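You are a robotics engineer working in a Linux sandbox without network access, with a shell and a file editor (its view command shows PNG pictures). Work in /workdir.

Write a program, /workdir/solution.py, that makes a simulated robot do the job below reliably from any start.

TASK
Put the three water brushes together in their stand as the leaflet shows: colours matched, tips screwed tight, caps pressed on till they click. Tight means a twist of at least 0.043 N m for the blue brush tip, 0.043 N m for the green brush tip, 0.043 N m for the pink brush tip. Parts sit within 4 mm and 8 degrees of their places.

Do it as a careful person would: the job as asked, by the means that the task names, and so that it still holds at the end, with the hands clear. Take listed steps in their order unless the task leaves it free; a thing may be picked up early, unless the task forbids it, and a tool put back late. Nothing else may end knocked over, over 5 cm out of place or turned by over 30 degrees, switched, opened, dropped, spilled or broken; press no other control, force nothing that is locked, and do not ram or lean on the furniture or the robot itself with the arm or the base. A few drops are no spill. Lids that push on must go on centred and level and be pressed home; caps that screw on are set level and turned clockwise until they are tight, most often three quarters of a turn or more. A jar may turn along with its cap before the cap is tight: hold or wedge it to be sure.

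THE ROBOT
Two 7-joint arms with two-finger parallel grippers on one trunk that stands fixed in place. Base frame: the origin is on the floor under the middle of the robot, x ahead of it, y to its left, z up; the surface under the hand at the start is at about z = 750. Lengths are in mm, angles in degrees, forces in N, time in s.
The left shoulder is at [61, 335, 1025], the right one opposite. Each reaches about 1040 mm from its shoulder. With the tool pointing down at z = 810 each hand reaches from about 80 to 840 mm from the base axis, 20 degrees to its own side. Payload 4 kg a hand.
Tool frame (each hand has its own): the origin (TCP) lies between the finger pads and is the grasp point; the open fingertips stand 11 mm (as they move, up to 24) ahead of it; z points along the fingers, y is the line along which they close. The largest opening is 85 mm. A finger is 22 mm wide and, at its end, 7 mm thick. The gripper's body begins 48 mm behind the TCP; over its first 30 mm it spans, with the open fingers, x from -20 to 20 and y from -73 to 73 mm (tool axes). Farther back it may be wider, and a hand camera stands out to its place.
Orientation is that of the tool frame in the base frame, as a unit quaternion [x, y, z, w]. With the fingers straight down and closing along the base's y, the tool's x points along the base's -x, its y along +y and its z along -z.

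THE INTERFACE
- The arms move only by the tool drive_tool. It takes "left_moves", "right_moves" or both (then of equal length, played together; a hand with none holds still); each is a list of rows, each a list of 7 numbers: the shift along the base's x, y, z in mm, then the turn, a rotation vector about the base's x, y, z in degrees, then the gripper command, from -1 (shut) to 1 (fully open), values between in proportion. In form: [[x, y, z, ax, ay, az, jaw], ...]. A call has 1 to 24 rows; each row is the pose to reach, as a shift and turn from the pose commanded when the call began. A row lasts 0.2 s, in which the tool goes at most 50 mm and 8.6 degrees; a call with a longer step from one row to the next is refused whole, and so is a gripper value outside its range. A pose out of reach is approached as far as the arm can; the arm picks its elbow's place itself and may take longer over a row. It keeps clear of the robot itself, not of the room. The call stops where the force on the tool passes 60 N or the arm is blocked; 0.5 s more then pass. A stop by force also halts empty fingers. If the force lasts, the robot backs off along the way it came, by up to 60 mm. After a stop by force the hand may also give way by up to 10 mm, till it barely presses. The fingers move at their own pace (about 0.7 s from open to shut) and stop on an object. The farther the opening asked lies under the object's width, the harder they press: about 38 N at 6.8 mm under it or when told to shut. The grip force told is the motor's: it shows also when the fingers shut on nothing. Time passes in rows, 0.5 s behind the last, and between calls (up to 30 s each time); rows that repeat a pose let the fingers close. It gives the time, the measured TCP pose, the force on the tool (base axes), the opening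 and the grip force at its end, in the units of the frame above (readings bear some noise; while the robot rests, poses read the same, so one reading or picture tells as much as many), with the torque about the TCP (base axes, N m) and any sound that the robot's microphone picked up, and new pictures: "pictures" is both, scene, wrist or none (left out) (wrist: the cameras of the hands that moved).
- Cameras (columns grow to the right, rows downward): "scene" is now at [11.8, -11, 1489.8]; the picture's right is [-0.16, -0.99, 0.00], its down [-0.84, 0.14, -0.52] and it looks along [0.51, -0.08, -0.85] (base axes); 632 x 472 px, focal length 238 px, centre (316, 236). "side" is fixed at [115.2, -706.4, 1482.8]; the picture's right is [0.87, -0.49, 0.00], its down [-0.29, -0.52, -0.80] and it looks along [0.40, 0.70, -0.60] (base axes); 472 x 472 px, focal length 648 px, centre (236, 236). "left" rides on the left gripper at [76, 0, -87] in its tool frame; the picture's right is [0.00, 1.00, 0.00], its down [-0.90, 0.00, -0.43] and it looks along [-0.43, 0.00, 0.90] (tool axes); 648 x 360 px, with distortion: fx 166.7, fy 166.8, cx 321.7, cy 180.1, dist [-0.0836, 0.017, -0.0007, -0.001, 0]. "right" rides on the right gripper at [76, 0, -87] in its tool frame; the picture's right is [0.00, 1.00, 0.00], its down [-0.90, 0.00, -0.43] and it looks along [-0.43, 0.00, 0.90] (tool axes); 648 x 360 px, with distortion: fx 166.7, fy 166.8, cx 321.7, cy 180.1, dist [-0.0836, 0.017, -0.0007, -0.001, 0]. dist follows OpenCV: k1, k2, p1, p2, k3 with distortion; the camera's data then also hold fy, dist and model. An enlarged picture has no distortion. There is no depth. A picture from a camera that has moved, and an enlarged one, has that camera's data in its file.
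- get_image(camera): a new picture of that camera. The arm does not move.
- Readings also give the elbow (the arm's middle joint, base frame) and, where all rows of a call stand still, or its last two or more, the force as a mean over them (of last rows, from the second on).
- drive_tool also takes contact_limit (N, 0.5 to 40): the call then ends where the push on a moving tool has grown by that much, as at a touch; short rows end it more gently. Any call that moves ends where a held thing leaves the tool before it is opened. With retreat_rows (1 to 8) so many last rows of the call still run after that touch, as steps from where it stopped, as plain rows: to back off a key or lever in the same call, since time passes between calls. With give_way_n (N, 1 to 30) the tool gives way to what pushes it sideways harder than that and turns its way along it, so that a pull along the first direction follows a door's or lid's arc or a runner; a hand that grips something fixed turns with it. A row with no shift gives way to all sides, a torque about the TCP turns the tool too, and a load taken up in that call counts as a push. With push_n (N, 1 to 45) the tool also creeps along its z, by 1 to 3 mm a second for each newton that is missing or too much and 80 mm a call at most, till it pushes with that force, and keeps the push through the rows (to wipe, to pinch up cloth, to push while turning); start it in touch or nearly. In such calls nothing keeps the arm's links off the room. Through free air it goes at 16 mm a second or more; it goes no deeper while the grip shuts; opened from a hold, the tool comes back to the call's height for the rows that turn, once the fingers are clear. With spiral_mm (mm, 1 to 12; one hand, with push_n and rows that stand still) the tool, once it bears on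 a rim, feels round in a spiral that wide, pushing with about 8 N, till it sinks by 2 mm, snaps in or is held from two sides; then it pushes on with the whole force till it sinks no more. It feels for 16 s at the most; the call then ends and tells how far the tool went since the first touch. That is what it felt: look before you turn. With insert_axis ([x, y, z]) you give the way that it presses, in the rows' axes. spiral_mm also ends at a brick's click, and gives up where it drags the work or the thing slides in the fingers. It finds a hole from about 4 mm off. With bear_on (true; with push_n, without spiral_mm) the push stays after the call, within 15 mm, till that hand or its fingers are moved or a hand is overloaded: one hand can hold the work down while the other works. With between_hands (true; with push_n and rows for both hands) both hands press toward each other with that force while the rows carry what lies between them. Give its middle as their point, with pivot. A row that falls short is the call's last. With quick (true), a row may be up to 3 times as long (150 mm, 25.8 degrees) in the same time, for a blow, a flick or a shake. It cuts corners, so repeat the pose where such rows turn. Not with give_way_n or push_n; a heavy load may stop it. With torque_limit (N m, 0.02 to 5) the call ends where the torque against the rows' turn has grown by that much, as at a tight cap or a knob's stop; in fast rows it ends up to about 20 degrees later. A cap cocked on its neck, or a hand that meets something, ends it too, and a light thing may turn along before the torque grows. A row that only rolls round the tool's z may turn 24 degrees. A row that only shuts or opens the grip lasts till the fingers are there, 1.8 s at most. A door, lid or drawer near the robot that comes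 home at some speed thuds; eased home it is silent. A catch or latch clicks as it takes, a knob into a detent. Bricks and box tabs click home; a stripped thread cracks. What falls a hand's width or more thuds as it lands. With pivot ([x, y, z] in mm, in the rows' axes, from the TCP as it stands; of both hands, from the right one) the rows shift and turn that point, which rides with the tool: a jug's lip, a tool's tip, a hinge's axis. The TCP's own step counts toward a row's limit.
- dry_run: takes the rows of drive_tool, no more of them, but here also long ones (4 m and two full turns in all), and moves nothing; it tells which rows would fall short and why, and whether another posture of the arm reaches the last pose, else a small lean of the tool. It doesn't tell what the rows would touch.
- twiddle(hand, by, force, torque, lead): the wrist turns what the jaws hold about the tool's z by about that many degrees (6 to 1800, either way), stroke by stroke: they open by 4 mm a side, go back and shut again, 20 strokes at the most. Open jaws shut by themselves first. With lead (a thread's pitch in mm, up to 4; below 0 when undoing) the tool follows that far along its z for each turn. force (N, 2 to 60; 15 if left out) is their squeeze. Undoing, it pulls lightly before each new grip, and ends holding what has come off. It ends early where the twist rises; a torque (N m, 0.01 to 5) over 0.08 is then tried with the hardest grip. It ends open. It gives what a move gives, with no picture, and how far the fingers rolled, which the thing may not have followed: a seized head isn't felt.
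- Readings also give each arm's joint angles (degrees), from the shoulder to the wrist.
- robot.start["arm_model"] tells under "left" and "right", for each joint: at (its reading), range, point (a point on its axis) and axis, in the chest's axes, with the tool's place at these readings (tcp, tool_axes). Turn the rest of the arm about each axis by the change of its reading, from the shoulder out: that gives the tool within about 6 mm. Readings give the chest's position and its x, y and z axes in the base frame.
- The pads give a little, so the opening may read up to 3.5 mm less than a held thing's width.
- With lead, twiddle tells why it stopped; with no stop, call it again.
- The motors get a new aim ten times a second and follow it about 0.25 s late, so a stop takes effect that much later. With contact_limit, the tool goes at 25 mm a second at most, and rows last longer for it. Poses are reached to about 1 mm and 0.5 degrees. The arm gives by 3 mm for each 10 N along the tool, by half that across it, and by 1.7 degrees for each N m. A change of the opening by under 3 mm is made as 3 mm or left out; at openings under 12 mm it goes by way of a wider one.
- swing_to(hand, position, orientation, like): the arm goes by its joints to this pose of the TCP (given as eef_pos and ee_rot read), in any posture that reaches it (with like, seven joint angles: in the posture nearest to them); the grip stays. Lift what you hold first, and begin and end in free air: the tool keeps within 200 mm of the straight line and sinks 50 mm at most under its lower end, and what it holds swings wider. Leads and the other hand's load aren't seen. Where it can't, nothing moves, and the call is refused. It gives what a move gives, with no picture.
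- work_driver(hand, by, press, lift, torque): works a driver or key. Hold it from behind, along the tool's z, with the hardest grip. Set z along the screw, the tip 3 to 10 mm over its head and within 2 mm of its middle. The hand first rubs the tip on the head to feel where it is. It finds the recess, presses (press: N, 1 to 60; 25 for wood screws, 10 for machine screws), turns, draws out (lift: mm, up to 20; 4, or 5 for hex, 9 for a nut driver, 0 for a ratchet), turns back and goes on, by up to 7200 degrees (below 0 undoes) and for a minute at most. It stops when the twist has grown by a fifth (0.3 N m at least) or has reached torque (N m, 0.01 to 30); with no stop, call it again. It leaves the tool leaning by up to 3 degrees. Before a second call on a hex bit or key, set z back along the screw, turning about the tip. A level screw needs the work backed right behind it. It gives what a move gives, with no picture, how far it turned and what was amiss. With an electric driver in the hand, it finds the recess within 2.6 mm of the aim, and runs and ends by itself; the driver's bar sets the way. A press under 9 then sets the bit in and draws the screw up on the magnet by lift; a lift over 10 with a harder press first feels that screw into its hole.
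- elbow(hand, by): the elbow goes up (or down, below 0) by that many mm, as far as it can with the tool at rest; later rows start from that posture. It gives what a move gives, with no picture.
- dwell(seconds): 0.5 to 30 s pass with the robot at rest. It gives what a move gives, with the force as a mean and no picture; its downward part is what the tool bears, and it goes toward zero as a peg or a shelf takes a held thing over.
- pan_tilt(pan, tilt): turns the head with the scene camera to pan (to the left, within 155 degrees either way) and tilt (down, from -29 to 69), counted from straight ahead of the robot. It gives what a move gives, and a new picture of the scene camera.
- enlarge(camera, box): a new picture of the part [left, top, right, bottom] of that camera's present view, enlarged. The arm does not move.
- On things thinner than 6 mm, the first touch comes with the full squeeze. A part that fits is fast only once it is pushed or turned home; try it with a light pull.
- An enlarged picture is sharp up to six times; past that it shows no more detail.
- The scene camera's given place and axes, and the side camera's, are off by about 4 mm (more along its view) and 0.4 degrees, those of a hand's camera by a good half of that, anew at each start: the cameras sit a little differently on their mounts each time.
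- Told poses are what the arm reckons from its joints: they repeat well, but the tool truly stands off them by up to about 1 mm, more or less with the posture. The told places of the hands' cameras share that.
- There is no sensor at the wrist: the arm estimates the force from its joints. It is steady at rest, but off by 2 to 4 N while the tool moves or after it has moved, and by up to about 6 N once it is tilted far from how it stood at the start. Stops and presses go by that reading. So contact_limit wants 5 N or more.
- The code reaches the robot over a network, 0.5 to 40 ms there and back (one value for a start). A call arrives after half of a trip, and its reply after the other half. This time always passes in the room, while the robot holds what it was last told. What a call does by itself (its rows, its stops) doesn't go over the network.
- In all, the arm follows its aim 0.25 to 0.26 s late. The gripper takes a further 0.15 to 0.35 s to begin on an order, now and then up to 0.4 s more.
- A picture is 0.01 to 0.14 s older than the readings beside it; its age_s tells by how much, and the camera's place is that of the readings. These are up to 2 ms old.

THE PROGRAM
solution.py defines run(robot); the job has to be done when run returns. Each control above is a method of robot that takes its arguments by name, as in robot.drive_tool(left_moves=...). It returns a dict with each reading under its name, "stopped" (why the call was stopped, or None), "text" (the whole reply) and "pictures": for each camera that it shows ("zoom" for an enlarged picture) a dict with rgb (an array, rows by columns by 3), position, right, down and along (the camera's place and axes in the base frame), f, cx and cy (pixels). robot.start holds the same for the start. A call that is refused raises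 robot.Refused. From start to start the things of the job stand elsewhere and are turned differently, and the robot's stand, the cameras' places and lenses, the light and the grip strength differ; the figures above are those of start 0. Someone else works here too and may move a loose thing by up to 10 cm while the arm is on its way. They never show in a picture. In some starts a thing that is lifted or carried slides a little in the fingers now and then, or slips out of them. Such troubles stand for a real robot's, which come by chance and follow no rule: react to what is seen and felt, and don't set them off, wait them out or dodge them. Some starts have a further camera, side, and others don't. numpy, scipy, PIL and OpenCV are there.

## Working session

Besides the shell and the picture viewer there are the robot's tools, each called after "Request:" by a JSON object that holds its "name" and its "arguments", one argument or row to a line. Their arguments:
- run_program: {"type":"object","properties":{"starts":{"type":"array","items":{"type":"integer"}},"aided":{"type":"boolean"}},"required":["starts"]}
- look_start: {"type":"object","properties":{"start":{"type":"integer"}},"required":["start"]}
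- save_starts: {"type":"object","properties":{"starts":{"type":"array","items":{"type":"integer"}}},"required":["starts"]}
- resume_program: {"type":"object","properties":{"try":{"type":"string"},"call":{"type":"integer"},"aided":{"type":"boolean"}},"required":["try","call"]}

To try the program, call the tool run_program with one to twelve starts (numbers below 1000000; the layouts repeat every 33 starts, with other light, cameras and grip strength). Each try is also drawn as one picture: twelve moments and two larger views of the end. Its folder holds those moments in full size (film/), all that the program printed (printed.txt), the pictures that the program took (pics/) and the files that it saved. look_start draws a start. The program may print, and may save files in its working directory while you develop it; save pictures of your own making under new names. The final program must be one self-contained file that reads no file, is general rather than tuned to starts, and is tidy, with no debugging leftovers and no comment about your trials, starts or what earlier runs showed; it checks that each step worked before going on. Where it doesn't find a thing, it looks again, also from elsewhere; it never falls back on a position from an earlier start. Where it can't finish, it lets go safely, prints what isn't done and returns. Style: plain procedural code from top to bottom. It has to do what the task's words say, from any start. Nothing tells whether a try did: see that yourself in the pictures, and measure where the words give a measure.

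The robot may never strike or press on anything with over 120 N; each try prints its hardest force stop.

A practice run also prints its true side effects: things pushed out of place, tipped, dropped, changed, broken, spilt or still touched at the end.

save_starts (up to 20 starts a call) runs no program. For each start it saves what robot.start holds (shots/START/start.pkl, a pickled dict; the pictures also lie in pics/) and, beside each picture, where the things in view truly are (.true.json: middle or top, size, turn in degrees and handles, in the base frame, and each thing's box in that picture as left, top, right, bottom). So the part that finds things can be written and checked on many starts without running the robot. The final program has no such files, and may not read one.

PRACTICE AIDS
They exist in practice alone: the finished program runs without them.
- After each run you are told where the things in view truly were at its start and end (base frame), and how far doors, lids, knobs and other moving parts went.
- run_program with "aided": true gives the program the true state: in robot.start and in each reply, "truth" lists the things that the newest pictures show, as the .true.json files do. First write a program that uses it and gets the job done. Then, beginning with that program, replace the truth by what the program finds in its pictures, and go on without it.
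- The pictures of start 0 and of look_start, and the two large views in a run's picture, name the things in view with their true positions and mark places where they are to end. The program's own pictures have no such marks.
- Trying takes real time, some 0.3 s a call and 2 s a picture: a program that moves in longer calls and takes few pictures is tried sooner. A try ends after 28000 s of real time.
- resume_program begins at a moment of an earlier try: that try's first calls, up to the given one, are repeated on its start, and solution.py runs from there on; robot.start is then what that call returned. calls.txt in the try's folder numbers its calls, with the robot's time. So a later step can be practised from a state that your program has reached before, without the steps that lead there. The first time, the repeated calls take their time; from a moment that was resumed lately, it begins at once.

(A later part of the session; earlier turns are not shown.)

```bash
cd /workdir && cat dev/src/70_plan.py
```

```text
# ---------------------------------------------------------------- planning grips and placings
# A grip takes a part across its axis. Its tilt leans the hand toward the part's upper end, so that the
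# hand points as far below the level once the part stands upright. Its bite is how far the pads pass the axis.
# A firm grip is good for setting a part on; a makeshift one only for getting it out of a tight place.

GRIP_SPOTS = {"barrel": (60, 52, 68, 75), "tip": (9, 12, 7), "cap": (32, 24, 40, 48, 16)}
SPARE_SPOTS = {"barrel": (40, 25, 10), "tip": (1, -4), "cap": (56, 5)}
FIRM = {"tilts": (0, 10, 20, 30, 40, 50), "rolls": (0, 8, -8, 15, -15), "flips": (1, -1), "bite": 3.0}
MAKESHIFT = FIRM | {"tilts": (0, 15, -15, 30, -30, 45, -45), "rolls": (0, 10, -10, 17, -17, 23, -23, 28, -28), "bite": -2.5}
HOVER, LETTING_GO = 50.0, 11.0


def working_balls(opening):
    """The hand for work near things: tight at the fingertips, with more to spare farther back."""
    balls = hand_balls(opening, True)
    balls[:, 2] += FINGER_END - finger_end(opening)
    balls[:, 3] += np.clip(-balls[:, 2] / 20, 0, 4)
    return balls


def hand_gap(p, R, balls, solids):
    return clearance(p[:, None] + balls[:, :3] @ R.transpose(0, 2, 1), balls[:, 3], solids)


def grip_pose(part, tilt, roll, flip, spot, bite):
    """Tool poses for arrays of grips, and the side of the part from which the pads come."""
    axis = part["R"][:, 2]
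    faces = np.r_[part["R"].T[:2], -part["R"].T[:2]]
    top = faces[faces[:, 2].argmax()] if part["kind"] == "barrel" else frame(axis, UP + 1e-6 * EX)[:, 0]
    top = turn(axis, roll) @ top
    sin, cos = np.sin(np.radians(tilt)), np.cos(np.radians(tilt))
    R = frame(-cos[:, None] * top - sin[:, None] * axis, flip[:, None] * axis)
    x = np.clip(11 - np.maximum(bite, 1) / (2 * np.abs(sin) + 1e-6), 0, 11)
    pinch = np.c_[flip * np.sign(sin) * x, 0 * x, FINGER_END - (bite - (11 - x) * np.abs(sin)) / cos]
    return part["p"] + spot[:, None] * axis - np.einsum("nij,nj->ni", R, pinch), R, top


def deepest_bites(job, part, ways, balls, least):
    """For arrays of tilt, roll, flip and spot: the deepest bite that leaves the fingertips room, or -inf."""
    balls, solids, found = balls[balls[:, 2] > 0], room_solids(job, part), np.full(ways.shape[1], -np.inf)
    for bite in (8, 7, 6, 5, 4.5, 4, 3.5, 3, 2.5, 2, 1.5, 1, 0.5, 0, -0.5, -1, -1.5, -2, -2.5):
        left = np.flatnonzero(np.isinf(found) & (bite >= least) & ((ways[0] == 0) | (bite > 2)))
        if len(left):
            p, R, _ = grip_pose(part, *ways[:, left], np.full(len(left), bite))
            found[left[hand_gap(p, R, balls, solids) > np.clip(bite - 1.8, 0.4, 1.7)]] = bite
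    return found


def grips(job, part, style):
    """For each way to turn the hand, the best grip that leaves it room; the best first."""
    kind, found, solids = part["kind"], {}, standing_solids(job, part)
    spots = GRIP_SPOTS[kind] + SPARE_SPOTS[kind] * (style["bite"] < 0)
    for play, play_cost in ((6.5, 0), (4, 8), (2, 24)):
        balls = working_balls(WIDTHS[kind] + 2 * play)
        ways = combinations(style["tilts"], (0,) if kind == "barrel" else style["rolls"], style["flips"], spots)
        bite = deepest_bites(job, part, ways, balls, style["bite"])
        (tilt, roll, flip, spot), bite = ways[:, np.isfinite(bite)], bite[np.isfinite(bite)]
        p, R, top = grip_pose(part, tilt, roll, flip, spot, bite)
        gap = np.minimum(hand_gap(p, R, balls, solids), hand_gap(p + 8 * top, R, balls, solids))
        gap = np.minimum(gap, hand_gap(p, R, balls[balls[:, 2] < 0], floor_solids(job)))
        cost = (play_cost + 0.5 * np.abs(tilt - 30) + np.abs(roll) + 25 * (flip < 0) + 0.5 * np.abs(spot - spots[0])
                + 6 * np.maximum(5.5 - bite, 0) + 20 * np.maximum(2 - bite, 0) + 7 * np.maximum(4 - gap, 0))
        for i in np.flatnonzero(gap > 0.4):
            key = tilt[i], roll[i], flip[i]
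            if key not in found or cost[i] < found[key]["cost"]:
                found[key] = {"p": p[i], "R": R[i], "near": p[i] + 8 * top[i], "opening": WIDTHS[kind] + 2 * play,
                              "tilt": tilt[i], "roll": roll[i], "flip": flip[i], "spot": spot[i], "bite": bite[i],
                              "grip_p": (part["p"] - p[i]) @ R[i], "grip_R": R[i].T @ part["R"], "cost": cost[i]}
    return sorted(found.values(), key=lambda grip: grip["cost"])


def approaches(job, hand, p, R, rise, opening):
    """Postures at p + rise from which the tool can go straight to p: (which pose, posture, cost)."""
    arm = job["arm"][hand]
    p, R = np.reshape(p, (-1, 3)), np.reshape(R, (-1, 3, 3))
    which, q = postures(arm, p + rise, R)
    if not len(q):
        return which, q, np.zeros(0)
    low, reached = follow(arm, q, p[which], R[which])
    reached &= free_room(job, hand, low, np.array([[0, 0, -255, 42.0]]), alone=True) > 8
    reached &= free_room(job, hand, q, hand_balls(opening), alone=True) > 4
    cost = np.maximum(awkwardness(arm, q), awkwardness(arm, low)) + 2 * np.maximum(joint_travel(q, low) - 20, 0)
    return which[reached], q[reached], cost[reached]


def clear_height(job):
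    """A height at which a part passes over all that stands in the stand."""
    return max([upper_end(part)[2] for part in in_stand(job)] + [job["stand"]["p"][2] + 15]) + 15


def seat(job, kind, brush):
    """The pose in which a part rests on its brush, and how far over that it begins to enter."""
    stand, barrel = job["stand"], placed(job, "barrel", brush)
    if kind == "barrel":
        return stand["p"] + stand["R"] @ SOCKETS[brush] - SOCKET_DEPTH * UP, stand["R"], SOCKET_DEPTH
    p = barrel["p"] + SEATS[kind] * barrel["R"][:, 2]
    return p, barrel["R"], (upper_end(placed(job, "tip" if kind == "cap" else "barrel", brush)) - p)[2]


def goal_on(job, kind, brush):
    """All the poses in which a part may be set on its brush."""
    p, R, entry = seat(job, kind, brush)
    R = R @ turn(UP, np.arange(0, 360, 90 if kind == "barrel" else 15))
    return {"p": np.tile(p, (len(R), 1)), "R": R, "cost": np.zeros(len(R)), "entry": entry, "rise": clear_height(job) - p[2]}


def goal_aside(job, part):
    """Poses in which a part may be laid on the board, with room all round it."""
    x, y, direction = combinations(range(40, 260, 20), range(-160, 170, 20), range(0, 360, 30))
    centres = job["board"]["p"] + np.c_[x, y, 0 * x + WIDTHS[part["kind"]] / 2] @ job["board"]["R"].T
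    axes = heading(direction)
    line = centres[:, None] + np.linspace(-0.5, 0.5, 5)[:, None] * length(part) * axes[:, None]
    tall = [solid for one in in_stand(job) for solid in part_solids(one)] + [leaflet_solid(job)]
    cost = (3 * np.maximum(50 - clearance(line, 0, standing_solids(job, part)), 0) + 0.05 * norm(centres - part["p"])
            + np.maximum(110 - norm(((centres - job["stand"]["p"]) @ job["stand"]["R"] * [1, 0.5, 0])), 0)
            + np.maximum(80 - clearance(line, 0, tall), 0) + 0.1 * angle_between(axes, -centres * [1, 1, 0]))
    best = np.concatenate([np.flatnonzero(direction == one)[np.argsort(cost[direction == one])[:2]] for one in set(direction)])
    return {"p": (centres - axes * length(part) / 2)[best], "R": frame(axes[best], UP), "cost": cost[best], "entry": None, "rise": 50.0}


def tool_at(goal, part, grip_p, grip_R):
    """Tool poses that bring a held part to a goal's poses; one that is laid down keeps the pads level with each other."""
    R = goal["R"]
    if goal["entry"] is None:
        grip_R = frame(grip_R[:, 2], -UP)
    elif part["kind"] != "barrel":
        grip_R = frame(grip_R[:, 2], EY)
    R = R @ grip_R.T
    return goal["p"] - R @ grip_p, R


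def head_view_cost(job, part, p, R, grip_p, grip_R):
    """Cost of tool poses in which the head's camera can't add to what the hand's camera sees of a held part."""
    eye, balls = job["cameras"]["scene"]["p"], hand_balls(WIDTHS[part["kind"]], True)
    line = grip_p + np.linspace(0, length(part), 8)[:, None] * grip_R[:, 2]
    cost = []
    for at, axes in zip(p, R):
        local = (eye - at) @ axes
        seen = 1 - behind_balls(local, line + 4 * unit(local - line), balls).mean()
        cost.append(40 * (1 - min(2 * seen, 1) * min(angle_between(local - grip_p, HAND_CAMERA - grip_p) / 45, 1)))
    return np.array(cost)


def placings(job, hand, part, grip, goal, least_gap):
    """Postures over a goal from which the hand can lower a part to it: (postures, their costs)."""
    grip_p, grip_R = grip["grip_p"], grip["grip_R"]
    p, R = tool_at(goal, part, grip_p, grip_R)
    width, solids = WIDTHS[part["kind"]], standing_solids(job, part)
    balls = np.r_[working_balls(width), working_balls(width + LETTING_GO)]
    gap = hand_gap(p, R, balls, solids)
    free = (gap > least_gap) & (hand_gap(p, R, balls[balls[:, 2] < -20], floor_solids(job)) > 1)
    p, R, cost = p[free], R[free], goal["cost"][free] + 5 * np.maximum(4 - gap[free], 0)
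    if goal["entry"] is not None and len(p):
        cost = cost + head_view_cost(job, part, p + (goal["entry"] + 6) * UP, R, grip_p, grip_R)
    which, q, effort = approaches(job, hand, p, R, goal["rise"] * UP, width)
    return q, cost[which] + effort


def plan_pick(job, part, goal, style=FIRM, enough=0.0):
    """The best hand, grip and posture to take a part and bring it to a goal, or None."""
    best, known = {"total": np.inf}, {}
    for grip in grips(job, part, style):
        if grip["cost"] > best["total"] - 70 or best["total"] < enough:
            break
        for hand in HANDS:
            _, q, cost = approaches(job, hand, grip["p"], grip["R"], grip["near"] - grip["p"] + HOVER * UP, grip["opening"])
            if not len(q):
                continue
            key = hand, grip["tilt"], grip["flip"], grip["spot"]
            if key not in known:
                known[key] = placings(job, hand, part, grip, goal, 1.0)
            ends, end_cost = known[key]
            if len(ends):
                total = (grip["cost"] + cost + 0.15 * joint_travel(q, joints(job, hand))
                         + (end_cost + 0.4 * joint_travel(q[:, None], ends)).min(1))
                if total.min() < best["total"]:
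                    best = grip | {"hand": hand, "q": q[total.argmin()], "total": total.min()}
    return best | {"goal": goal, "style": style} if "hand" in best else None


def revised_grip(job, part, plan):
    """The best grip that is much like the planned one, for the part as it is now seen."""
    hand, style = plan["hand"], plan["style"]
    alike = {"tilts": [tilt for tilt in style["tilts"] if abs(tilt - plan["tilt"]) <= 15], "flips": [plan["flip"]],
             "rolls": [roll for roll in style["rolls"] if abs(roll - plan["roll"]) <= 10]}
    for grip in sorted(grips(job, part, style | alike), key=lambda grip: grip["cost"] + norm(rotvec(grip["R"] @ plan["R"].T))):
        q, reached = follow(job["arm"][hand], joints(job, hand), grip["p"], grip["R"], 8)
        if reached[0] and len(placings(job, hand, part, grip, plan["goal"], 0.4)[0]):
            return grip
    raise Setback("the fingers have no room at the %s" % name_of(part))


def finished_job(job, kind):
    """The job as it will be while parts of this kind are set on: all earlier ones are in their places."""
    later = job | {"parts": [part for part in job["parts"] if KINDS.index(part["kind"]) >= KINDS.index(kind) or part["brush"]]}
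    for earlier in KINDS[:KINDS.index(kind)]:
        for brush in COLOURS:
            if placed(later, earlier, brush) is None:
                p, R, _ = seat(later, earlier, brush)
                later["parts"].append(thing(earlier, p, R, brush, "done", brush))
    return later
```

```bash
cd /workdir && cat dev/src/80_work.py dev/src/90_main.py dev/log.py
```

```text
# ---------------------------------------------------------------- taking and letting go

SQUEEZE = 4.0


def holds(job, hand, kind):
    return -SQUEEZE + 1.0 < job["now"][hand + "_width"] - WIDTHS[kind] < 3.0


def note_grip(job, hand, part):
    p, R = tool_pose(job, hand)
    part["grip_p"], part["grip_R"] = (part["p"] - p) @ R, R.T @ part["R"]


def take(job, part, plan, picture):
    """Picks a part up as planned, after a second look from over it."""
    hand, kind = plan["hand"], part["kind"]
    park(job, OTHER[hand])
    set_jaw(job, hand, plan["opening"])
    travel(job, hand, plan["q"])
    pictures = [look(job, hand, middle(part), 25 + length(part) / 3)]
    if not check_stand(job, pictures):
        raise Setback("the stand has been moved")
    first = part["match"]
    second = best_guess(job | {"parts": all_but(job, [part])}, [part.copy()], pictures, 4.0, 3)["match"]
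    local = fit_around(job, part, trusted([picture], 1.0) + pictures)
    if second < 0.8 * LEAST_MATCH[kind] or part["match"] < 0.85 * min(first, second):
        raise Setback("the %s has moved" % name_of(part))
    grip = revised_grip(local, part, plan)
    if grip["opening"] != plan["opening"]:
        set_jaw(job, hand, grip["opening"])
    go(job, hand, grip["near"] + 30 * UP, grip["R"])
    go(job, hand, grip["near"], step=5, contact_limit=10)
    down = unit(grip["p"] - grip["near"])
    drive(job, hand, grip["p"] + (grip["bite"] < 3) * down, step=1.5, contact_limit=6)
    if (grip["p"] - tool_pose(job, hand)[0]) @ down > max(grip["bite"] - 2, 1.5):
        raise Setback("the fingers met something over the %s" % name_of(part))
    set_jaw(job, hand, WIDTHS[kind] - SQUEEZE)
    if not holds(job, hand, kind):
        raise Setback("the fingers missed the %s" % name_of(part))
    note_grip(job, hand, part)
    axis = part["grip_R"][:, 2]
    part["grip_R"] = frame(axis * [1, 0, 1], np.cross(EY, axis))
    part["grip_p"] = part["grip_p"] * [1, 0, 1]
    part["state"], job["held"][hand] = "held", part
    go(job, hand, job["aim"][hand][0] + 8 * UP, step=4)
    go(job, hand, job["aim"][hand][0] + HOVER * UP)
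    return hand


def carry(job, hand, goal):
    """Takes what a hand holds to over a goal."""
    part = job["held"][hand]
    q, cost = placings(job, hand, part, part, goal, -1.0)
    if not len(q):
        raise Setback("the %s can't be set down as it is held" % name_of(part))
    travel(job, hand, q[np.argmin(cost + 0.4 * joint_travel(joints(job, hand), q))])
    if not holds(job, hand, part["kind"]):
        raise Setback("the %s slipped out of the fingers" % name_of(part))


def let_go(job, hand, rise, state="loose", brush=None):
    part = job["held"].pop(hand)
    part["state"], part["brush"] = state, brush
    set_jaw(job, hand, WIDTHS[part["kind"]] + LETTING_GO)
    go(job, hand, job["aim"][hand][0] + rise * UP, step=15)


def lay_aside(job, hand):
    """Lays what a hand holds on a free place of the board."""
    goal = goal_aside(job, job["held"][hand])
    carry(job, hand, goal)
    drive(job, hand, job["aim"][hand][0] - (goal["rise"] + 3) * UP, step=3, contact_limit=6)
    let_go(job, hand, goal["rise"])


def move_aside(job, part, picture, depth=0):
    """Brings a part out of a tight place; if the fingers can't get at it, its nearest neighbour."""
    plan = plan_pick(job, part, goal_aside(job, part), MAKESHIFT)
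    line = part["p"] + np.linspace(0, length(part), 8)[:, None] * part["R"][:, 2]
    near = [(clearance(line, 0, part_solids(one)), i) for i, one in enumerate(loose(job)) if one is not part]
    if (plan is None or plan["bite"] < 1) and depth == 0 and min(near, default=(80,))[0] < 25:
        neighbour = loose(job)[min(near)[1]]
        return move_aside(job, neighbour, examine(job, neighbour), 1)
    if plan is None:
        raise Setback("the fingers can't get at the %s" % name_of(part))
    lay_aside(job, take(job, part, plan, picture))


# ---------------------------------------------------------------- setting parts on

SEATED_WITHIN = {"barrel": 4.0, "tip": 1.9, "cap": 3.0}
SETTING_FORCE = {"barrel": 8.0, "tip": 5.0, "cap": 6.0}


def brush_leeway(job, brush, pictures):
    """A brush may lean a little in its socket."""
    barrel = placed(job, "barrel", brush)
    return leeway(in_stand(job, brush), pictures, barrel["p"] + 15 * UP, np.eye(3), [1.2, 1.2, 0.6], [0.8, 0.8, 1.5])


def watch(job, hand, brush):
    """Pictures of a held part and its seat, by the hand's camera and the head's."""
    part = job["held"][hand]
    p, _, entry = seat(job, part["kind"], brush)
    points = [part["p"], upper_end(part), p + entry * UP, p + (entry - 40 * (part["kind"] != "barrel")) * UP]
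    return [look(job, name, points, 45 if part["kind"] == "barrel" else 22) for name in (hand, "scene")]


def measure(job, hand, brush, pictures, earlier=(), reach=3.0):
    """Learns from pictures how a part sits in the fingers and where its seat is."""
    part = job["held"][hand]
    at, axes = tool_pose(job, hand)
    held = leeway([part], pictures, at + 18 * axes[:, 2], axes, [1.2, 0.4, 1.2], [1.5, 3, 1.5])
    if part["kind"] == "barrel":
        target = fixture_leeway(job, job["stand"], [*earlier, *pictures], 1.5, 0.5)
    else:
        target = brush_leeway(job, brush, [*earlier, *pictures])
    fit(job, [held, target], reach)
    note_grip(job, hand, part)
    if part["match"] < 0.3:
        raise Setback("the %s is not seen in the fingers" % name_of(part))
    if target["things"][0]["match"] < 0.25:
        raise Setback("the %s is not where it was" % name_of(target["things"][0]))


def pose_over(job, hand, brush, height):
    """The tool pose that has the held part upright, and square if it's a barrel, so high over its seat."""
    part = job["held"][hand]
    p, R, _ = seat(job, part["kind"], brush)
    swing = upright(part["R"][:, 2])
    if part["kind"] == "barrel":
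        swing = turn(UP, (bearing(R[:, 0]) - bearing(swing @ part["R"][:, 0]) + 45) % 90 - 45) @ swing
    axes = swing @ tool_pose(job, hand)[1]
    return p + height * UP - axes @ part["grip_p"], axes


def step_aside(job, hand):
    """Moves the hand sideways and back where there is room, so that its camera sees past the fingers."""
    arm, (p, R) = job["arm"][hand], job["aim"][hand]
    side, back = unit(R[:, 1] * [1, 1, 0]), -unit(R[:, 2] * [1, 1, 0])
    places = np.array([p + way * far * side + 0.6 * far * back + 5 * UP for far in (55, 35) for way in (1, -1)])
    q, reached = follow(arm, np.tile(joints(job, hand), (4, 1)), places, np.tile(R, (4, 1, 1)))
    for place, posture in zip(places[reached], q[reached]):
        if free_room(job, hand, between(joints(job, hand), posture, 6)[1:], tool_balls(job, hand)).min() > 4:
            return go(job, hand, place)


def set_on(job, hand, brush):
    """Sets what a hand holds on its brush, or into its socket, and lets go of it."""
    part = job["held"][hand]
    kind = part["kind"]
    for _ in range(3):
        goal = goal_on(job, kind, brush)
        carry(job, hand, goal)
        step_aside(job, hand)
        earlier = watch(job, hand, brush)
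        if check_stand(job, earlier[:1]):
            break
    else:
        raise Setback("the stand does not stay in its place")
    measure(job, hand, brush, earlier, reach=5.0)
    go(job, hand, *pose_over(job, hand, brush, goal["rise"]))
    for attempt, nudge in enumerate([0 * EX, 0 * EX, 1.8 * EX, -1.8 * EX, 1.8 * EY, -1.8 * EY]):
        go(job, hand, *pose_over(job, hand, brush, goal["entry"] + 7), step=8)
        measure(job, hand, brush, watch(job, hand, brush), earlier)
        p, R = pose_over(job, hand, brush, goal["entry"] + 4)
        go(job, hand, p + nudge, R, step=2)
        drive(job, hand, p + nudge - (goal["entry"] + 7) * UP, step=1.5 if kind == "tip" else 3,
              contact_limit=SETTING_FORCE[kind] + attempt)
        measure(job, hand, brush, watch(job, hand, brush), earlier)
        if (part["p"] - seat(job, kind, brush)[0])[2] < SEATED_WITHIN[kind]:
            part["p"], part["R"], _ = seat(job, kind, brush)
            return let_go(job, hand, goal["rise"], "set", brush)
    raise Setback("the %s does not go into its place" % name_of(part))


# ---------------------------------------------------------------- making parts fast

TIGHT, THREAD_PITCH = 0.08, 1.0


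def check_brush(job, hand, brush):
    """Measures a brush in a hand's camera and the head's, and checks that its last part is on it."""
    parts = sorted(in_stand(job, brush), key=lambda part: KINDS.index(part["kind"]))
    pictures = [look(job, name, [parts[0]["p"] + 40 * UP, upper_end(parts[-1])], 25) for name in (hand, "scene")]
    fit(job, [brush_leeway(job, brush, pictures)], 4.0)
    if parts[-1]["match"] < 0.3:
        job["parts"] = all_but(job, parts[-1:])
        raise Setback("the %s is not in its place" % name_of(parts[-1]))


def come_from_above(job, brush, height, opening):
    """Brings a hand's fingertips straight down to so high over a barrel's lower end; returns the hand."""
    barrel = placed(job, "barrel", brush)
    R = frame(np.tile(-UP, (12, 1)), heading(np.arange(12) * 30.0))
    p = barrel["p"] + (height + FINGER_END) * UP
    rise = clear_height(job) + 20 + FINGER_END - p[2]
    ways = []
    for hand in HANDS:
        _, q, cost = approaches(job, hand, np.tile(p, (12, 1)), R, rise * UP, opening)
        ways += [(total, hand, one) for total, one in zip(cost + 0.5 * joint_travel(joints(job, hand), q), q)]
    if not ways:
        raise Setback("no hand can get over the %s brush" % brush)
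    _, hand, q = min(ways, key=lambda way: way[0])
    park(job, OTHER[hand])
    set_jaw(job, hand, opening)
    travel(job, hand, q)
    if not check_stand(job, [look(job, hand, job["stand"]["p"], 100)]):
        raise Setback("the stand has been moved")
    check_brush(job, hand, brush)
    p = barrel["p"] + height * barrel["R"][:, 2] + FINGER_END * UP
    go(job, hand, p + rise * UP)
    drive(job, hand, p, step=4, contact_limit=8)
    if tool_pose(job, hand)[0][2] > p[2] + 3:
        raise Setback("the fingers met something over the %s brush" % brush)
    return hand


def withdraw(job, hand):
    """Takes an empty hand straight up, clear of all that stands in the stand."""
    p = job["aim"][hand][0]
    drive(job, hand, p + max(clear_height(job) + 15 + FINGER_END - p[2], 10) * UP, step=15)


def screw_tight(job, brush):
    tip = placed(job, "tip", brush)
    hand = come_from_above(job, brush, SEATS["tip"] + 1.6, WIDTHS["tip"] + LETTING_GO)
    for _ in range(8):
        reply = note(job, job["robot"].twiddle(hand=hand, by=1260, force=15, torque=TIGHT, lead=THREAD_PITCH))
        job["aim"][hand], job["jaw"][hand] = tool_pose(job, hand), jaw_for(WIDTHS["tip"] + LETTING_GO)
        if "torque" in (reply["stopped"] or "") and abs(reply["fingers rolled"]) < 40:
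            break
    else:
        raise Setback("the %s does not get tight" % name_of(tip))
    withdraw(job, hand)
    barrel = placed(job, "barrel", brush)
    tip["p"] = barrel["p"] + (SEATS["tip"] - THREAD_TRAVEL) * barrel["R"][:, 2]
    check_brush(job, hand, brush)
    tip["state"] = "done"


def press_home(job, brush):
    cap = placed(job, "cap", brush)
    hand = come_from_above(job, brush, SEATS["cap"] + length(cap) + 6, 0.0)
    drive(job, hand, job["aim"][hand][0] - 12 * UP, step=1.5, contact_limit=6)
    for force in (18, 28, 38, 45):
        if "snap" not in job["heard"]:
            note(job, job["robot"].drive_tool(**{hand + "_moves": [[0, 0, 0, 0, 0, 0, -1]] * 8}, push_n=force))
    job["aim"][hand] = tool_pose(job, hand)
    withdraw(job, hand)
    if "snap" not in job["heard"]:
        raise Setback("the cap of the %s brush did not click" % brush)
    check_brush(job, hand, brush)
    cap["state"] = "done"


# ---------------------------------------------------------------- the job

TRIES = 6


def clear_the_way(job):
    """Moves tips and caps that the hands could no longer get at once the barrels stand beside them."""
    for part in loose(job):
        if part["kind"] != "barrel" and distance(middle(part), box(job["stand"]["p"], job["stand"]["R"], STAND_HALF)) < 75:
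            try:
                picture, later = examine(job, part), finished_job(job, part["kind"])
                if plan_pick(later, part, goal_on(later, part["kind"], part["colour"] or "green"), enough=150) is None:
                    move_aside(job, part, picture)
            except Setback as setback:
                print("Moving the %s out of the way: %s." % (name_of(part), setback))
                recover(job)


def fetch(job, kind, brush):
    """Gets a part for a brush into a hand, with a grip that is good for setting it on; returns the hand."""
    for _ in range(4):
        if loose_part(job, kind, brush) is None:
            survey(job, kind, brush)
        part = loose_part(job, kind, brush)
        picture = examine(job, part)
        plan = plan_pick(job, part, goal_on(job, kind, brush))
        if plan is not None:
            return take(job, part, plan, picture)
        move_aside(job, part, picture)
    raise Setback("no good grip was found")


def do_step(job, kind, brush):
    if placed(job, kind, brush) is None:
        hand = fetch(job, kind, brush)
        job["heard"] = ""
        set_on(job, hand, brush)
        if kind == "barrel":
            check_brush(job, hand, brush)
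    if kind == "tip":
        screw_tight(job, brush)
    if kind == "cap":
        press_home(job, brush)
    placed(job, kind, brush)["state"] = "done"


def recover(job):
    """After a setback: lays down what is still held, and takes the hands up and clear."""
    note(job, job["robot"].dwell(seconds=1.0))
    for hand in HANDS:
        part = job["held"].get(hand)
        if part is not None and not holds(job, hand, part["kind"]):
            job["parts"] = all_but(job, [job["held"].pop(hand)])
        if part is None and job["now"][hand + "_width"] < 20:
            set_jaw(job, hand, job["now"][hand + "_width"] + LETTING_GO)
        if tool_pose(job, hand)[0][2] < clear_height(job) + 60:
            drive(job, hand, job["aim"][hand][0] + 60 * UP, step=10)
        if hand in job["held"]:
            try:
                lay_aside(job, hand)
            except Setback as setback:
                print("Laying the %s down: %s." % (name_of(part), setback))


def is_done(job, kind, brush):
    part = placed(job, kind, brush)
    return part is not None and part["state"] == "done"


def next_step(job, tries):
    """The first step of the leaflet that is still open and can be tried, or None."""
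    def urgency(brush):
        part = loose_part(job, kind, brush)
        return tries.get((kind, brush), 0) // 2, 999 if part is None else norm(middle(part) - job["stand"]["p"])

    for i, kind in enumerate(KINDS):
        due = [brush for brush in ("green", "blue", "pink") if not is_done(job, kind, brush)
               and all(is_done(job, earlier, brush) for earlier in KINDS[:i]) and tries.get((kind, brush), 0) < TRIES]
        if due:
            return kind, min(due, key=urgency)
    return None


def run(robot):
    job, tries = begin(robot), {}
    first_survey(job)
    clear_the_way(job)
    while (step := next_step(job, tries)) is not None:
        tries[step] = tries.get(step, 0) + 1
        try:
            do_step(job, *step)
        except Setback as setback:
            print("The %s of the %s brush: %s." % (*step, setback))
            recover(job)
    for hand in HANDS:
        park(job, hand)
    left = ["%s of the %s brush" % (kind, brush) for kind in KINDS for brush in COLOURS if not is_done(job, kind, brush)]
    print("Not done: %s." % ", ".join(left) if left else "All three brushes are together.")


# ======== dev logging (not part of the final program)
import time, pickle, traceback, builtins
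np.set_printoptions(precision=1, suppress=True, linewidth=200)
LOG=open('log.txt','w',buffering=1); G={'calls':0,'truth':{}}
def L(*a): LOG.write('%6.1f c%-4d '%(G['job']['now']['time_s'] if 'job' in G else 0,G['calls'])+' '.join(str(x) for x in a)+'\n')
def print(*a): builtins.print(*a); L('PRINT',*a)
def err(part):
    c=[t for t in G.get('newest',[]) if part['kind'] in t['name'] and (part['colour'] or '') in t['name']]
    if not c: return ''
    m=part['p']-18*UP if part['kind']=='stand' else middle(part)
    t=min(c,key=lambda t:norm(m-t['centre']))
    return 'err%s tilt %.0f/%s'%(m-t['centre'],angle_between(part['R'][:,2],UP),t['tilt'])
class Spy:
    def __init__(s,r): s.r=r; s.start=r.start; s.Refused=r.Refused
    def __getattr__(s,n):
        f=getattr(s.r,n)
        def g(**k):
            G['calls']+=1
            try: r=f(**k)
            except s.r.Refused as e: G['calls']-=1; L('REFUSED',n,str(e)[:200],joints(G['job'],k['hand']) if 'hand' in k else '',np.array(k.get('like',0))); raise
            if r.get('truth'): G['newest']=r['truth']
            if n=='twiddle': L('twiddle',r.get('fingers rolled'),r.get('strokes'),r['stopped'],r[k['hand']+'_eef_pos'],r[k['hand']+'_width'])
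            elif r.get('stopped') or r.get('heard') or 'push_n' in k:
                h=k.get('hand') or ('left' if 'left_moves' in k else 'right'); L('  ',n,k.get('push_n',''),(r.get('stopped') or '').replace('the force on the tool changed by as much as was asked; the commanded pose now lies on the row\'s line, as far along as the tool got','touch'),r.get('heard') or '',r[h+'_eef_pos'],r[h+'_force'],r[h+'_width'])
            return r
        return g
def wrap(name,after):
    f=globals()[name]
    def g(*a,**k):
        try: r=f(*a,**k)
        except Setback as e:
            if not getattr(e,'seen',0):
                e.seen=1; L(name,'SETBACK',e); dump('fail',a[0]|{'failed':[x for x in a if isinstance(x,dict) and 'kind' in x]},pictures=G['pics'])
            raise
        after(r,*a,**k); return r
    globals()[name]=g
def _begin(r,*a): G['job']=r
wrap('begin',_begin)
def dump(tag,job,**k):
    slim=lambda v: [p|{'rgb':np.clip(p['rgb'],0,255).astype('u1')} for p in v]
    pickle.dump(({a:b for a,b in job.items() if a!='robot'},{a:slim(b) for a,b in k.items()},G.get('newest')),open('%04d_%s.pkl'%(G['calls'],tag),'wb'))
wrap('first_survey',lambda r,job: (L('survey missing',missing(job),'board z %.1f'%job['board']['p'][2],err(job['stand'])),dump('survey',job)))
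wrap('survey',lambda r,job,k,b: L('re-survey missing',missing(job)))
wrap('examine',lambda r,job,p: (L('examine',name_of(p),'%.2f'%p['match'],err(p)),dump('examine',job,pictures=[r])))
wrap('plan_pick',lambda pl,job,p,*a,**k: L('plan',name_of(p),'NONE' if pl is None else '%s t%d r%d f%d s%d b%.1f o%d %d'%(pl['hand'],pl['tilt'],pl['roll'],pl['flip'],pl['spot'],pl['bite'],pl['opening']-WIDTHS[p['kind']],pl['total'])))
wrap('fit_around',lambda r,job,p,pics: len(pics)>1 and L(' second look',name_of(p),'%.2f'%p['match'],err(p),G['shifts'][viewpoint(pics[0])]))
wrap('take',lambda h,job,p,*a: L('taken',name_of(p),'w',job['now'][h+'_width'],'f',job['now'][h+'_grip_force'],p['grip_p'],p['grip_R'][:,2]*10))
_fit=fit
def fit(job,groups,*a,**k):
    r=_fit(job,groups,*a,**k); G['found']=r['found']; G['shifts']=r['shifts']; G['groups']=groups; return r
G['pics']=[]
wrap('as_picture',lambda r,*a: G.update(pics=G['pics'][-5:]+[r]))
wrap('revised_grip',lambda pl,job,p,plan: L(' revised t%d r%d f%d s%d b%.1f o%d'%(pl['tilt'],pl['roll'],pl['flip'],pl['spot'],pl['bite'],pl['opening']-WIDTHS[p['kind']])))
def _watch(_,job,h,b,r,earlier=(),**k):
    p=job['held'][h]; t=G['groups'][-1]['things'][0]
    L(' watch m %.2f %.2f'%(p['match'],t['match']),'off',p['p']-seat(job,p['kind'],b)[0],'grip',p['grip_p'],p['grip_R'][:,2]*10,err(p),'| tgt',err(t),'scene',G['shifts'][viewpoint(r[1])],[sum(len(s['weights']) for s in G['found'] if s['picture'] is q and s['thing'] is o) for q in r for o in (p,t)])
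    dump('watch',job,pictures=r,earlier=earlier)
wrap('measure',_watch)
def _ss(r,job,pics):
    if not r: L(' stand stays',r,err(job['stand'])); dump('stand',job,pictures=pics)
wrap('stand_stays',_ss)
wrap('find_stand',lambda r,job,pics: L(' find stand',r,job['stand'] and ('%.2f'%job['stand']['match'],err(job['stand']))))
wrap('set_on',lambda r,job,h,b: L('set on',b))
wrap('lay_aside',lambda r,job,h: L('laid aside'))
wrap('check_brush',lambda r,job,h,b: L(' check',b,['%.2f'%p['match'] for p in in_stand(job,b)],err(in_stand(job,b)[-1])))
wrap('do_step',lambda r,job,k,b: L('DONE',k,b))
_run=run
def run(robot):
    t0=time.process_time()
    try: _run(Spy(robot))
    except Exception: L(traceback.format_exc()); raise
    builtins.print('robot time %.0f, cpu %.0f, calls %d'%(G['job']['now']['time_s'],time.process_time()-t0,G['calls']))
```

```bash
cd /workdir && cat dev/src/40_see.py
```

```text
# ---------------------------------------------------------------- pictures

HUES = {"blue": (-0.69, 0.72), "green": (-0.77, -0.64), "pink": (0.88, 0.47)}


def chroma(rgb):
    return np.log((rgb[..., [0, 2]] + 8) / (rgb[..., 1:2] + 8))


def likeness(rgb, paint):
    """How well colours go with a paint, from 0 to 1."""
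    red, blue = np.moveaxis(chroma(rgb), -1, 0)
    if paint in HUES:
        a, b = HUES[paint]
        value = (a * red + b * blue - 1.2 * np.abs(a * blue - b * red)) / 0.45
    elif paint == "wood":
        value = (red - blue - 0.04) / 0.2
    elif paint == "brown":
        value = np.minimum((red - 0.1) / 0.15, 1 - blue / 0.2)
    else:
        value = np.log(200 / (rgb.mean(-1) + 8)) / 1.8
    return np.clip(value, 0, 1)


def camera_pose(shot):
    return np.array(shot["position"], float), frame(np.array(shot["along"], float), np.array(shot["right"], float))


def learn_camera(job, name, shot):
    """Keeps a camera's lens, colour cast and place (a hand's camera: in the tool frame)."""
    p, R = camera_pose(shot)
    if name in HANDS:
        at, axes = tool_pose(job, name)
        p, R = (p - at) @ axes, axes.T @ R
    colours = shot["rgb"].reshape(-1, 3).astype(float)
    red, blue = np.median(chroma(colours[(colours.min(1) > 50) & (colours.max(1) < 250)]), 0)
    job["cameras"][name] = {"p": p, "R": R, "f": shot["f"], "c": np.array([shot["cx"], shot["cy"]]),
                            "dist": shot.get("dist", np.zeros(2))[:2], "size": np.array(shot["rgb"].shape[1::-1]),
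                            "gains": np.exp([-red, 0, -blue]), "error": np.zeros(3)}


def camera_now(job, name):
    camera = job["cameras"][name]
    at, axes = tool_pose(job, name) if name in HANDS else (np.zeros(3), np.eye(3))
    return at + axes @ camera["p"], axes @ camera["R"]


def robot_balls(job, eye):
    """Balls that cover what the robot hides from an eye."""
    balls = []
    for hand in HANDS:
        centres, radii = arm_balls(job["arm"][hand], joints(job, hand), hand_balls(job["now"][hand + "_width"], True))
        centres = centres[0]
        centres[10:] += tool_pose(job, hand)[0] - chain(job["arm"][hand], joints(job, hand))[0][0, 7]
        balls.append(np.c_[centres, radii])
    balls = np.concatenate(balls)
    return balls[norm(balls[:, :3] - eye) > balls[:, 3] + 20]


def as_picture(job, name, shot):
    camera = job["cameras"][name]
    p, R = camera_pose(shot)
    p = p + camera_now(job, name)[1] @ camera["error"]
    return {"camera": name, "time": job["now"]["time_s"], "p": p, "R": R,
            "f": shot["f"], "c": np.array([shot["cx"], shot["cy"]]) - 0.5,
            "rgb": cv2.GaussianBlur((shot["rgb"] * camera["gains"]).astype(np.float32), (0, 0), 0.7),
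            "balls": robot_balls(job, p), "doubt": 0.3 if name in HANDS else 2.0}


def raw_pixels(job, name, points):
    camera = job["cameras"][name]
    p, R = camera_now(job, name)
    rays = (points - p) @ R
    flat = rays[..., :2] / np.maximum(rays[..., 2:], 0.4 * norm(rays)[..., None])
    square = (flat ** 2).sum(-1, keepdims=True)
    return camera["c"] + camera["f"] * flat * (1 + camera["dist"][0] * square + camera["dist"][1] * square ** 2)


def enlarged(job, name, centre, zoom):
    size = job["cameras"][name]["size"]
    span = np.round(size / zoom)
    corner = np.clip(np.round(centre - span / 2), 0, size - span)
    reply = job["robot"].enlarge(camera=name, box=[int(v) for v in (*corner, *(corner + span))])
    return as_picture(job, name, reply["pictures"]["zoom"])


def look(job, name, points, margin):
    """The closest picture that shows the points, and margin mm round them."""
    pixels = raw_pixels(job, name, np.reshape(points, (-1, 1, 3)) + margin * np.r_[np.eye(3), -np.eye(3)]).reshape(-1, 2)
    zoom = (job["cameras"][name]["size"] / np.ptp(pixels, axis=0)).min()
    return enlarged(job, name, (pixels.min(0) + pixels.max(0)) / 2, np.clip(zoom, 1.6, 6))


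def look_over(job, name, points, zoom):
    """Pictures that together show the area which the points span."""
    size = job["cameras"][name]["size"]
    pixels = np.clip(raw_pixels(job, name, points), 0.12 * size * [name in HANDS, 0], size * [0.88 if name in HANDS else 1, 1])
    low, high, span = pixels.min(0), pixels.max(0), 0.92 * size / zoom
    counts = np.ceil((high - low) / span).astype(int).clip(1)
    shares = [(np.arange(count) + 0.5) / count for count in counts]
    return [enlarged(job, name, low + (high - low) * [u, v], zoom) for u in shares[0] for v in shares[1]]


def project(picture, points):
    """Pixels and depths of points."""
    rays = (points - picture["p"]) @ picture["R"]
    return picture["c"] + picture["f"] * rays[..., :2] / np.maximum(rays[..., 2:], 1.0), rays[..., 2]


def colours_at(image, pixels):
    pixels = pixels.astype(np.float32)
    return cv2.remap(image, pixels[..., 0], pixels[..., 1], cv2.INTER_LINEAR, borderMode=cv2.BORDER_REPLICATE)


def in_picture(picture, pixels, border=0.0):
    return ((pixels >= border) & (pixels <= np.array(picture["rgb"].shape[1::-1]) - 1 - border)).all(-1)


# ---------------------------------------------------------------- fitting outlines to pictures

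def known_things(job):
    return [one for one in (job["board"], job["stand"]) if one is not None] + job["parts"]


def behind_balls(eye, points, balls):
    rays = unit(points - eye)
    along = np.minimum(rays @ (balls[:, :3] - eye).T, norm(points - eye)[:, None]).clip(0)
    square = norm(balls[:, :3] - eye) ** 2 - 2 * along * (rays @ (balls[:, :3] - eye).T) + along ** 2
    return (square < balls[:, 3] ** 2).any(1)


def behind_piece(eye, points, one, solid):
    """Which points are hidden by a piece of a thing."""
    eye, points = (eye - one["p"]) @ one["R"], (points - one["p"]) @ one["R"]
    rays = unit(points - eye)
    near = norm(np.cross(rays, solid["centre"] - eye)) < solid["reach"]
    normals, offsets = solid["planes"][:, :3], solid["planes"][:, 3]
    start, end = normals @ eye + offsets, (points - rays)[near] @ normals.T + offsets
    share = start / np.where(np.abs(start - end) < 1e-9, 1e-9, start - end)
    enter = np.where(end < start, share, 0).max(1, initial=0)
    leave = np.where(end < start, 1, share).min(1, initial=1)
    near[near] = enter < leave
    return near


def hidden(picture, points, things, own=(None, None)):
    """Which points are hidden by the robot or by the things, but for one piece of a thing."""
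    covered = behind_balls(picture["p"], points, picture["balls"])
    for one in things:
        for solid in shape(one["kind"], one["colour"]):
            if one is not own[0] or solid is not own[1]:
                covered |= behind_piece(picture["p"], points, one, solid)
    return covered


def outline(picture, one, solid, others):
    """Points on the part of a piece's outline that is in sight, and the outline's normals in the picture."""
    points = one["p"] + solid["points"] @ one["R"].T
    pixels, depth = project(picture, points)
    if depth.min() < 10:
        lines = (points[:, None] + np.linspace(0, 1, 12)[:, None, None, None] * (points - points[:, None])).reshape(-1, 3)
        points = lines[project(picture, lines)[1] > 30]
        pixels, depth = project(picture, points)
    if len(points) < 4:
        return np.zeros((0, 3)), np.zeros((0, 2))
    first = cv2.convexHull(pixels.astype(np.float32), returnPoints=False)[:, 0]
    second = np.roll(first, -1)
    way = np.r_[0, np.cumsum(norm(pixels[second] - pixels[first]))]
    stops = np.arange(1.5, way[-1], 4.0)
    side = np.searchsorted(way, stops) - 1
    a, b, share = first[side], second[side], (stops - way[side]) / np.diff(way)[side]
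    shown = in_picture(picture, pixels[a] + share[:, None] * (pixels[b] - pixels[a]), 4)
    a, b, share = a[shown], b[shown], share[shown]
    share = share * depth[a] / (share * depth[a] + (1 - share) * depth[b])
    points = points[a] + share[:, None] * (points[b] - points[a])
    normals = unit(pixels[b] - pixels[a])[:, ::-1] * [1, -1]
    shown = ~hidden(picture, points, others, (one, solid)) | (one["kind"] == "pads")
    return points[shown], normals[shown]


def edges_across(picture, pixels, normals, paint, reach):
    """Offsets and strengths (0 to 1) of the edges that lie up to reach pixels off an outline."""
    steps = np.arange(-reach - 3, reach + 4.0)
    spots = pixels[:, None] + steps[:, None] * normals[:, None]
    along = 1.5 * normals[:, None, ::-1] * [1, -1]
    rgb = sum(colours_at(picture["rgb"], spots + side * along) for side in (-1, 0, 1)) / 3
    slope = norm(rgb[:, 3:-1] - rgb[:, 1:-3])
    before, peak, after = slope[:, :-2], slope[:, 1:-1], slope[:, 2:]
    offsets = steps[3:-3] + np.clip((before - after) / np.minimum(2 * (before - 2 * peak + after), -1e-6), -0.5, 0.5)
    contrast = peak / (rgb[:, 3:-3].mean(-1) + 25)
    strength = np.where((peak >= before) & (peak > after), contrast ** 2 / (contrast ** 2 + 0.06 ** 2), 0)
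    if paint in ("white", "clear"):
        return offsets, strength * np.clip(1.6 - 3 * norm(chroma(rgb[:, 1:-5])), 0.1, 1)
    alike = likeness(rgb, paint)
    return offsets, strength * np.clip(2.5 * (alike[:, :-6] - alike[:, 6:]), 0, 1)


def leeway(things, pictures, pivot, axes, shifts, turns):
    """Things that move as one in a fit: by about shifts (mm) along the axes and turns about them."""
    moves = np.zeros((6, 6))
    moves[:3, :3], moves[3:, 3:] = axes * shifts, axes * np.radians(turns)
    return {"things": things, "pictures": pictures, "pivot": np.array(pivot, float), "moves": moves,
            "poses": [(one["p"], one["R"]) for one in things], "amounts": np.zeros(6)}


def move_group(group, amounts):
    shift, swing = np.split(group["moves"] @ amounts, 2)
    R = Rotation.from_rotvec(swing).as_matrix()
    for one, (p0, R0) in zip(group["things"], group["poses"]):
        one["p"], one["R"] = group["pivot"] + shift + R @ (p0 - group["pivot"]), R @ R0
    group["amounts"] = amounts


def viewpoint(picture):
    """Pictures from one viewpoint share the error of their camera's place."""
    return picture["camera"], picture["time"] if picture["camera"] in HANDS else None


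def sightings(job, groups, views, reach):
    """For each piece in each picture: the edges near its outline, and how the outline moves with the unknowns."""
    fitted = [one for group in groups for one in group["things"]]
    things = fitted + [one for one in known_things(job) if not any(one is other for other in fitted)]
    found = []
    for g, group in enumerate(groups):
        for picture in group["pictures"]:
            k = 6 * len(groups) + 3 * views.index(viewpoint(picture))
            others = [one for one in things if one["state"] != "held" or picture["time"] == job["now"]["time_s"]]
            for one in group["things"]:
                for solid in shape(one["kind"], one["colour"]):
                    points, normals = outline(picture, one, solid, others) if solid["paint"] else ([], [])
                    if len(points) < 3:
                        continue
                    pixels, depth = project(picture, points)
                    scale = picture["f"] / np.median(depth)
                    pull = np.c_[picture["f"] * normals, -((pixels - picture["c"]) * normals).sum(1)] / depth[:, None]
                    pull = pull @ picture["R"].T
                    rates = np.zeros((len(points), 6 * len(groups) + 3 * len(views)))
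                    lever = points - group["pivot"] - group["moves"][:3] @ group["amounts"]
                    rates[:, 6 * g:6 * g + 6] = np.c_[pull, np.cross(lever, pull)] @ group["moves"]
                    rates[:, k:k + 3] = -pull * picture["doubt"]
                    offsets, strength = edges_across(picture, pixels, normals, solid["paint"], int(reach * scale) + 3)
                    found.append({"picture": picture, "thing": one, "paint": solid["paint"], "scale": scale,
                                  "rates": rates, "offsets": offsets, "strength": strength, "pixels": pixels})
    return found


def best_edges(seen, expected, width):
    """For each outline point the likeliest edge's offset, and its weight."""
    match = seen["strength"] * np.exp(-0.5 * ((seen["offsets"] - expected[:, None]) / width) ** 2)
    best = np.arange(len(match)), match.argmax(1)
    return seen["offsets"][best], match[best]


def settle(job, groups, reach):
    """Moves the groups, and the cameras a little, till their outlines lie on the edges that are within reach."""
    pictures = list({id(picture): picture for group in groups for picture in group["pictures"]}.values())
    places, views = [picture["p"] for picture in pictures], list(dict.fromkeys(map(viewpoint, pictures)))
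    unknowns = np.r_[np.concatenate([group["amounts"] for group in groups]), np.zeros(3 * len(views))]
    for widest, narrowest in ((reach, reach / 3), (reach / 2, 0.2), (0.4, 0.1)):
        found = sightings(job, groups, views, 1.5 * widest)
        step, swells = np.zeros(len(unknowns)), np.zeros(len(found))
        for width in np.geomspace(widest, narrowest, 6):
            stiffness, load, fitted = np.eye(len(unknowns)), -unknowns, []
            for seen, swell in zip(found, swells):
                rates = seen["rates"]
                offsets, weights = best_edges(seen, rates @ step + swell, 0.8 + width * seen["scale"])
                weights = weights / (1.5 + 0.5 * width * seen["scale"]) ** 2
                firmness = weights.sum() + 1 / (0.3 + 0.1 * seen["scale"]) ** 2
                mean_rate, mean_offset = weights @ rates / firmness, weights @ offsets / firmness
                stiffness = stiffness + (rates.T * weights) @ (rates - mean_rate)
                load = load + (rates.T * weights) @ (offsets - mean_offset)
                fitted.append((mean_rate, mean_offset))
            step = np.linalg.solve(stiffness, load)
            swells = [mean_offset - mean_rate @ step for mean_rate, mean_offset in fitted]
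        unknowns = unknowns + step
        for group, amounts in zip(groups, unknowns[:6 * len(groups)].reshape(-1, 6)):
            move_group(group, amounts)
        errors = dict(zip(views, unknowns[6 * len(groups):].reshape(-1, 3)))
        for picture, place in zip(pictures, places):
            picture["p"] = place + picture["doubt"] * errors[viewpoint(picture)]
    for seen, swell in zip(found, swells):
        seen["weights"] = best_edges(seen, seen["rates"] @ step + swell, 0.8 + 0.15 * seen["scale"])[1]
    for picture, place in zip(pictures, places):
        picture["p"] = place
    return {"amounts": [group["amounts"] for group in groups], "found": found,
            "shifts": {viewpoint(picture): picture["doubt"] * errors[viewpoint(picture)] for picture in pictures}}


def match_of(one, found):
    """The share of a thing's outline in sight that has an edge under it; a cap needs it at its white ends too."""
    def share(paints):
        weights = [seen["weights"] for seen in found if seen["thing"] is one and (paints is None or seen["paint"] in paints)]
        return np.concatenate(weights + [np.zeros(10 if paints is None else 3)]).mean()

    return (share(None) + 2 * min(share(None), share(["white"]))) / 3 if one["kind"] == "cap" else share(None)


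def fit(job, groups, reach=4.0, restarts=0, spread=0.4):
    """Fits the groups to their pictures, from afar and from near, and from more starts of the first group.

    Each thing gets its "match". The result's "shifts" tell how far each viewpoint seems to be off.
    """
    things, random, results = [one for group in groups for one in group["things"]], np.random.default_rng(0), []
    for n, far in enumerate([reach, reach / 3] + restarts * [reach / 2]):
        for group in groups:
            move_group(group, spread * random.normal(size=6) * (n > 1 and group is groups[0]))
        result = settle(job, groups, far)
        result["matches"] = [match_of(one, result["found"]) for one in things]
        results.append(result)
    best = max(results, key=lambda result: sum(result["matches"]) - 0.002 * np.sum(np.square(result["amounts"])))
    for group, amounts in zip(groups, best["amounts"]):
        move_group(group, amounts)
    for one, match in zip(things, best["matches"]):
        one["match"] = match
    return best
```

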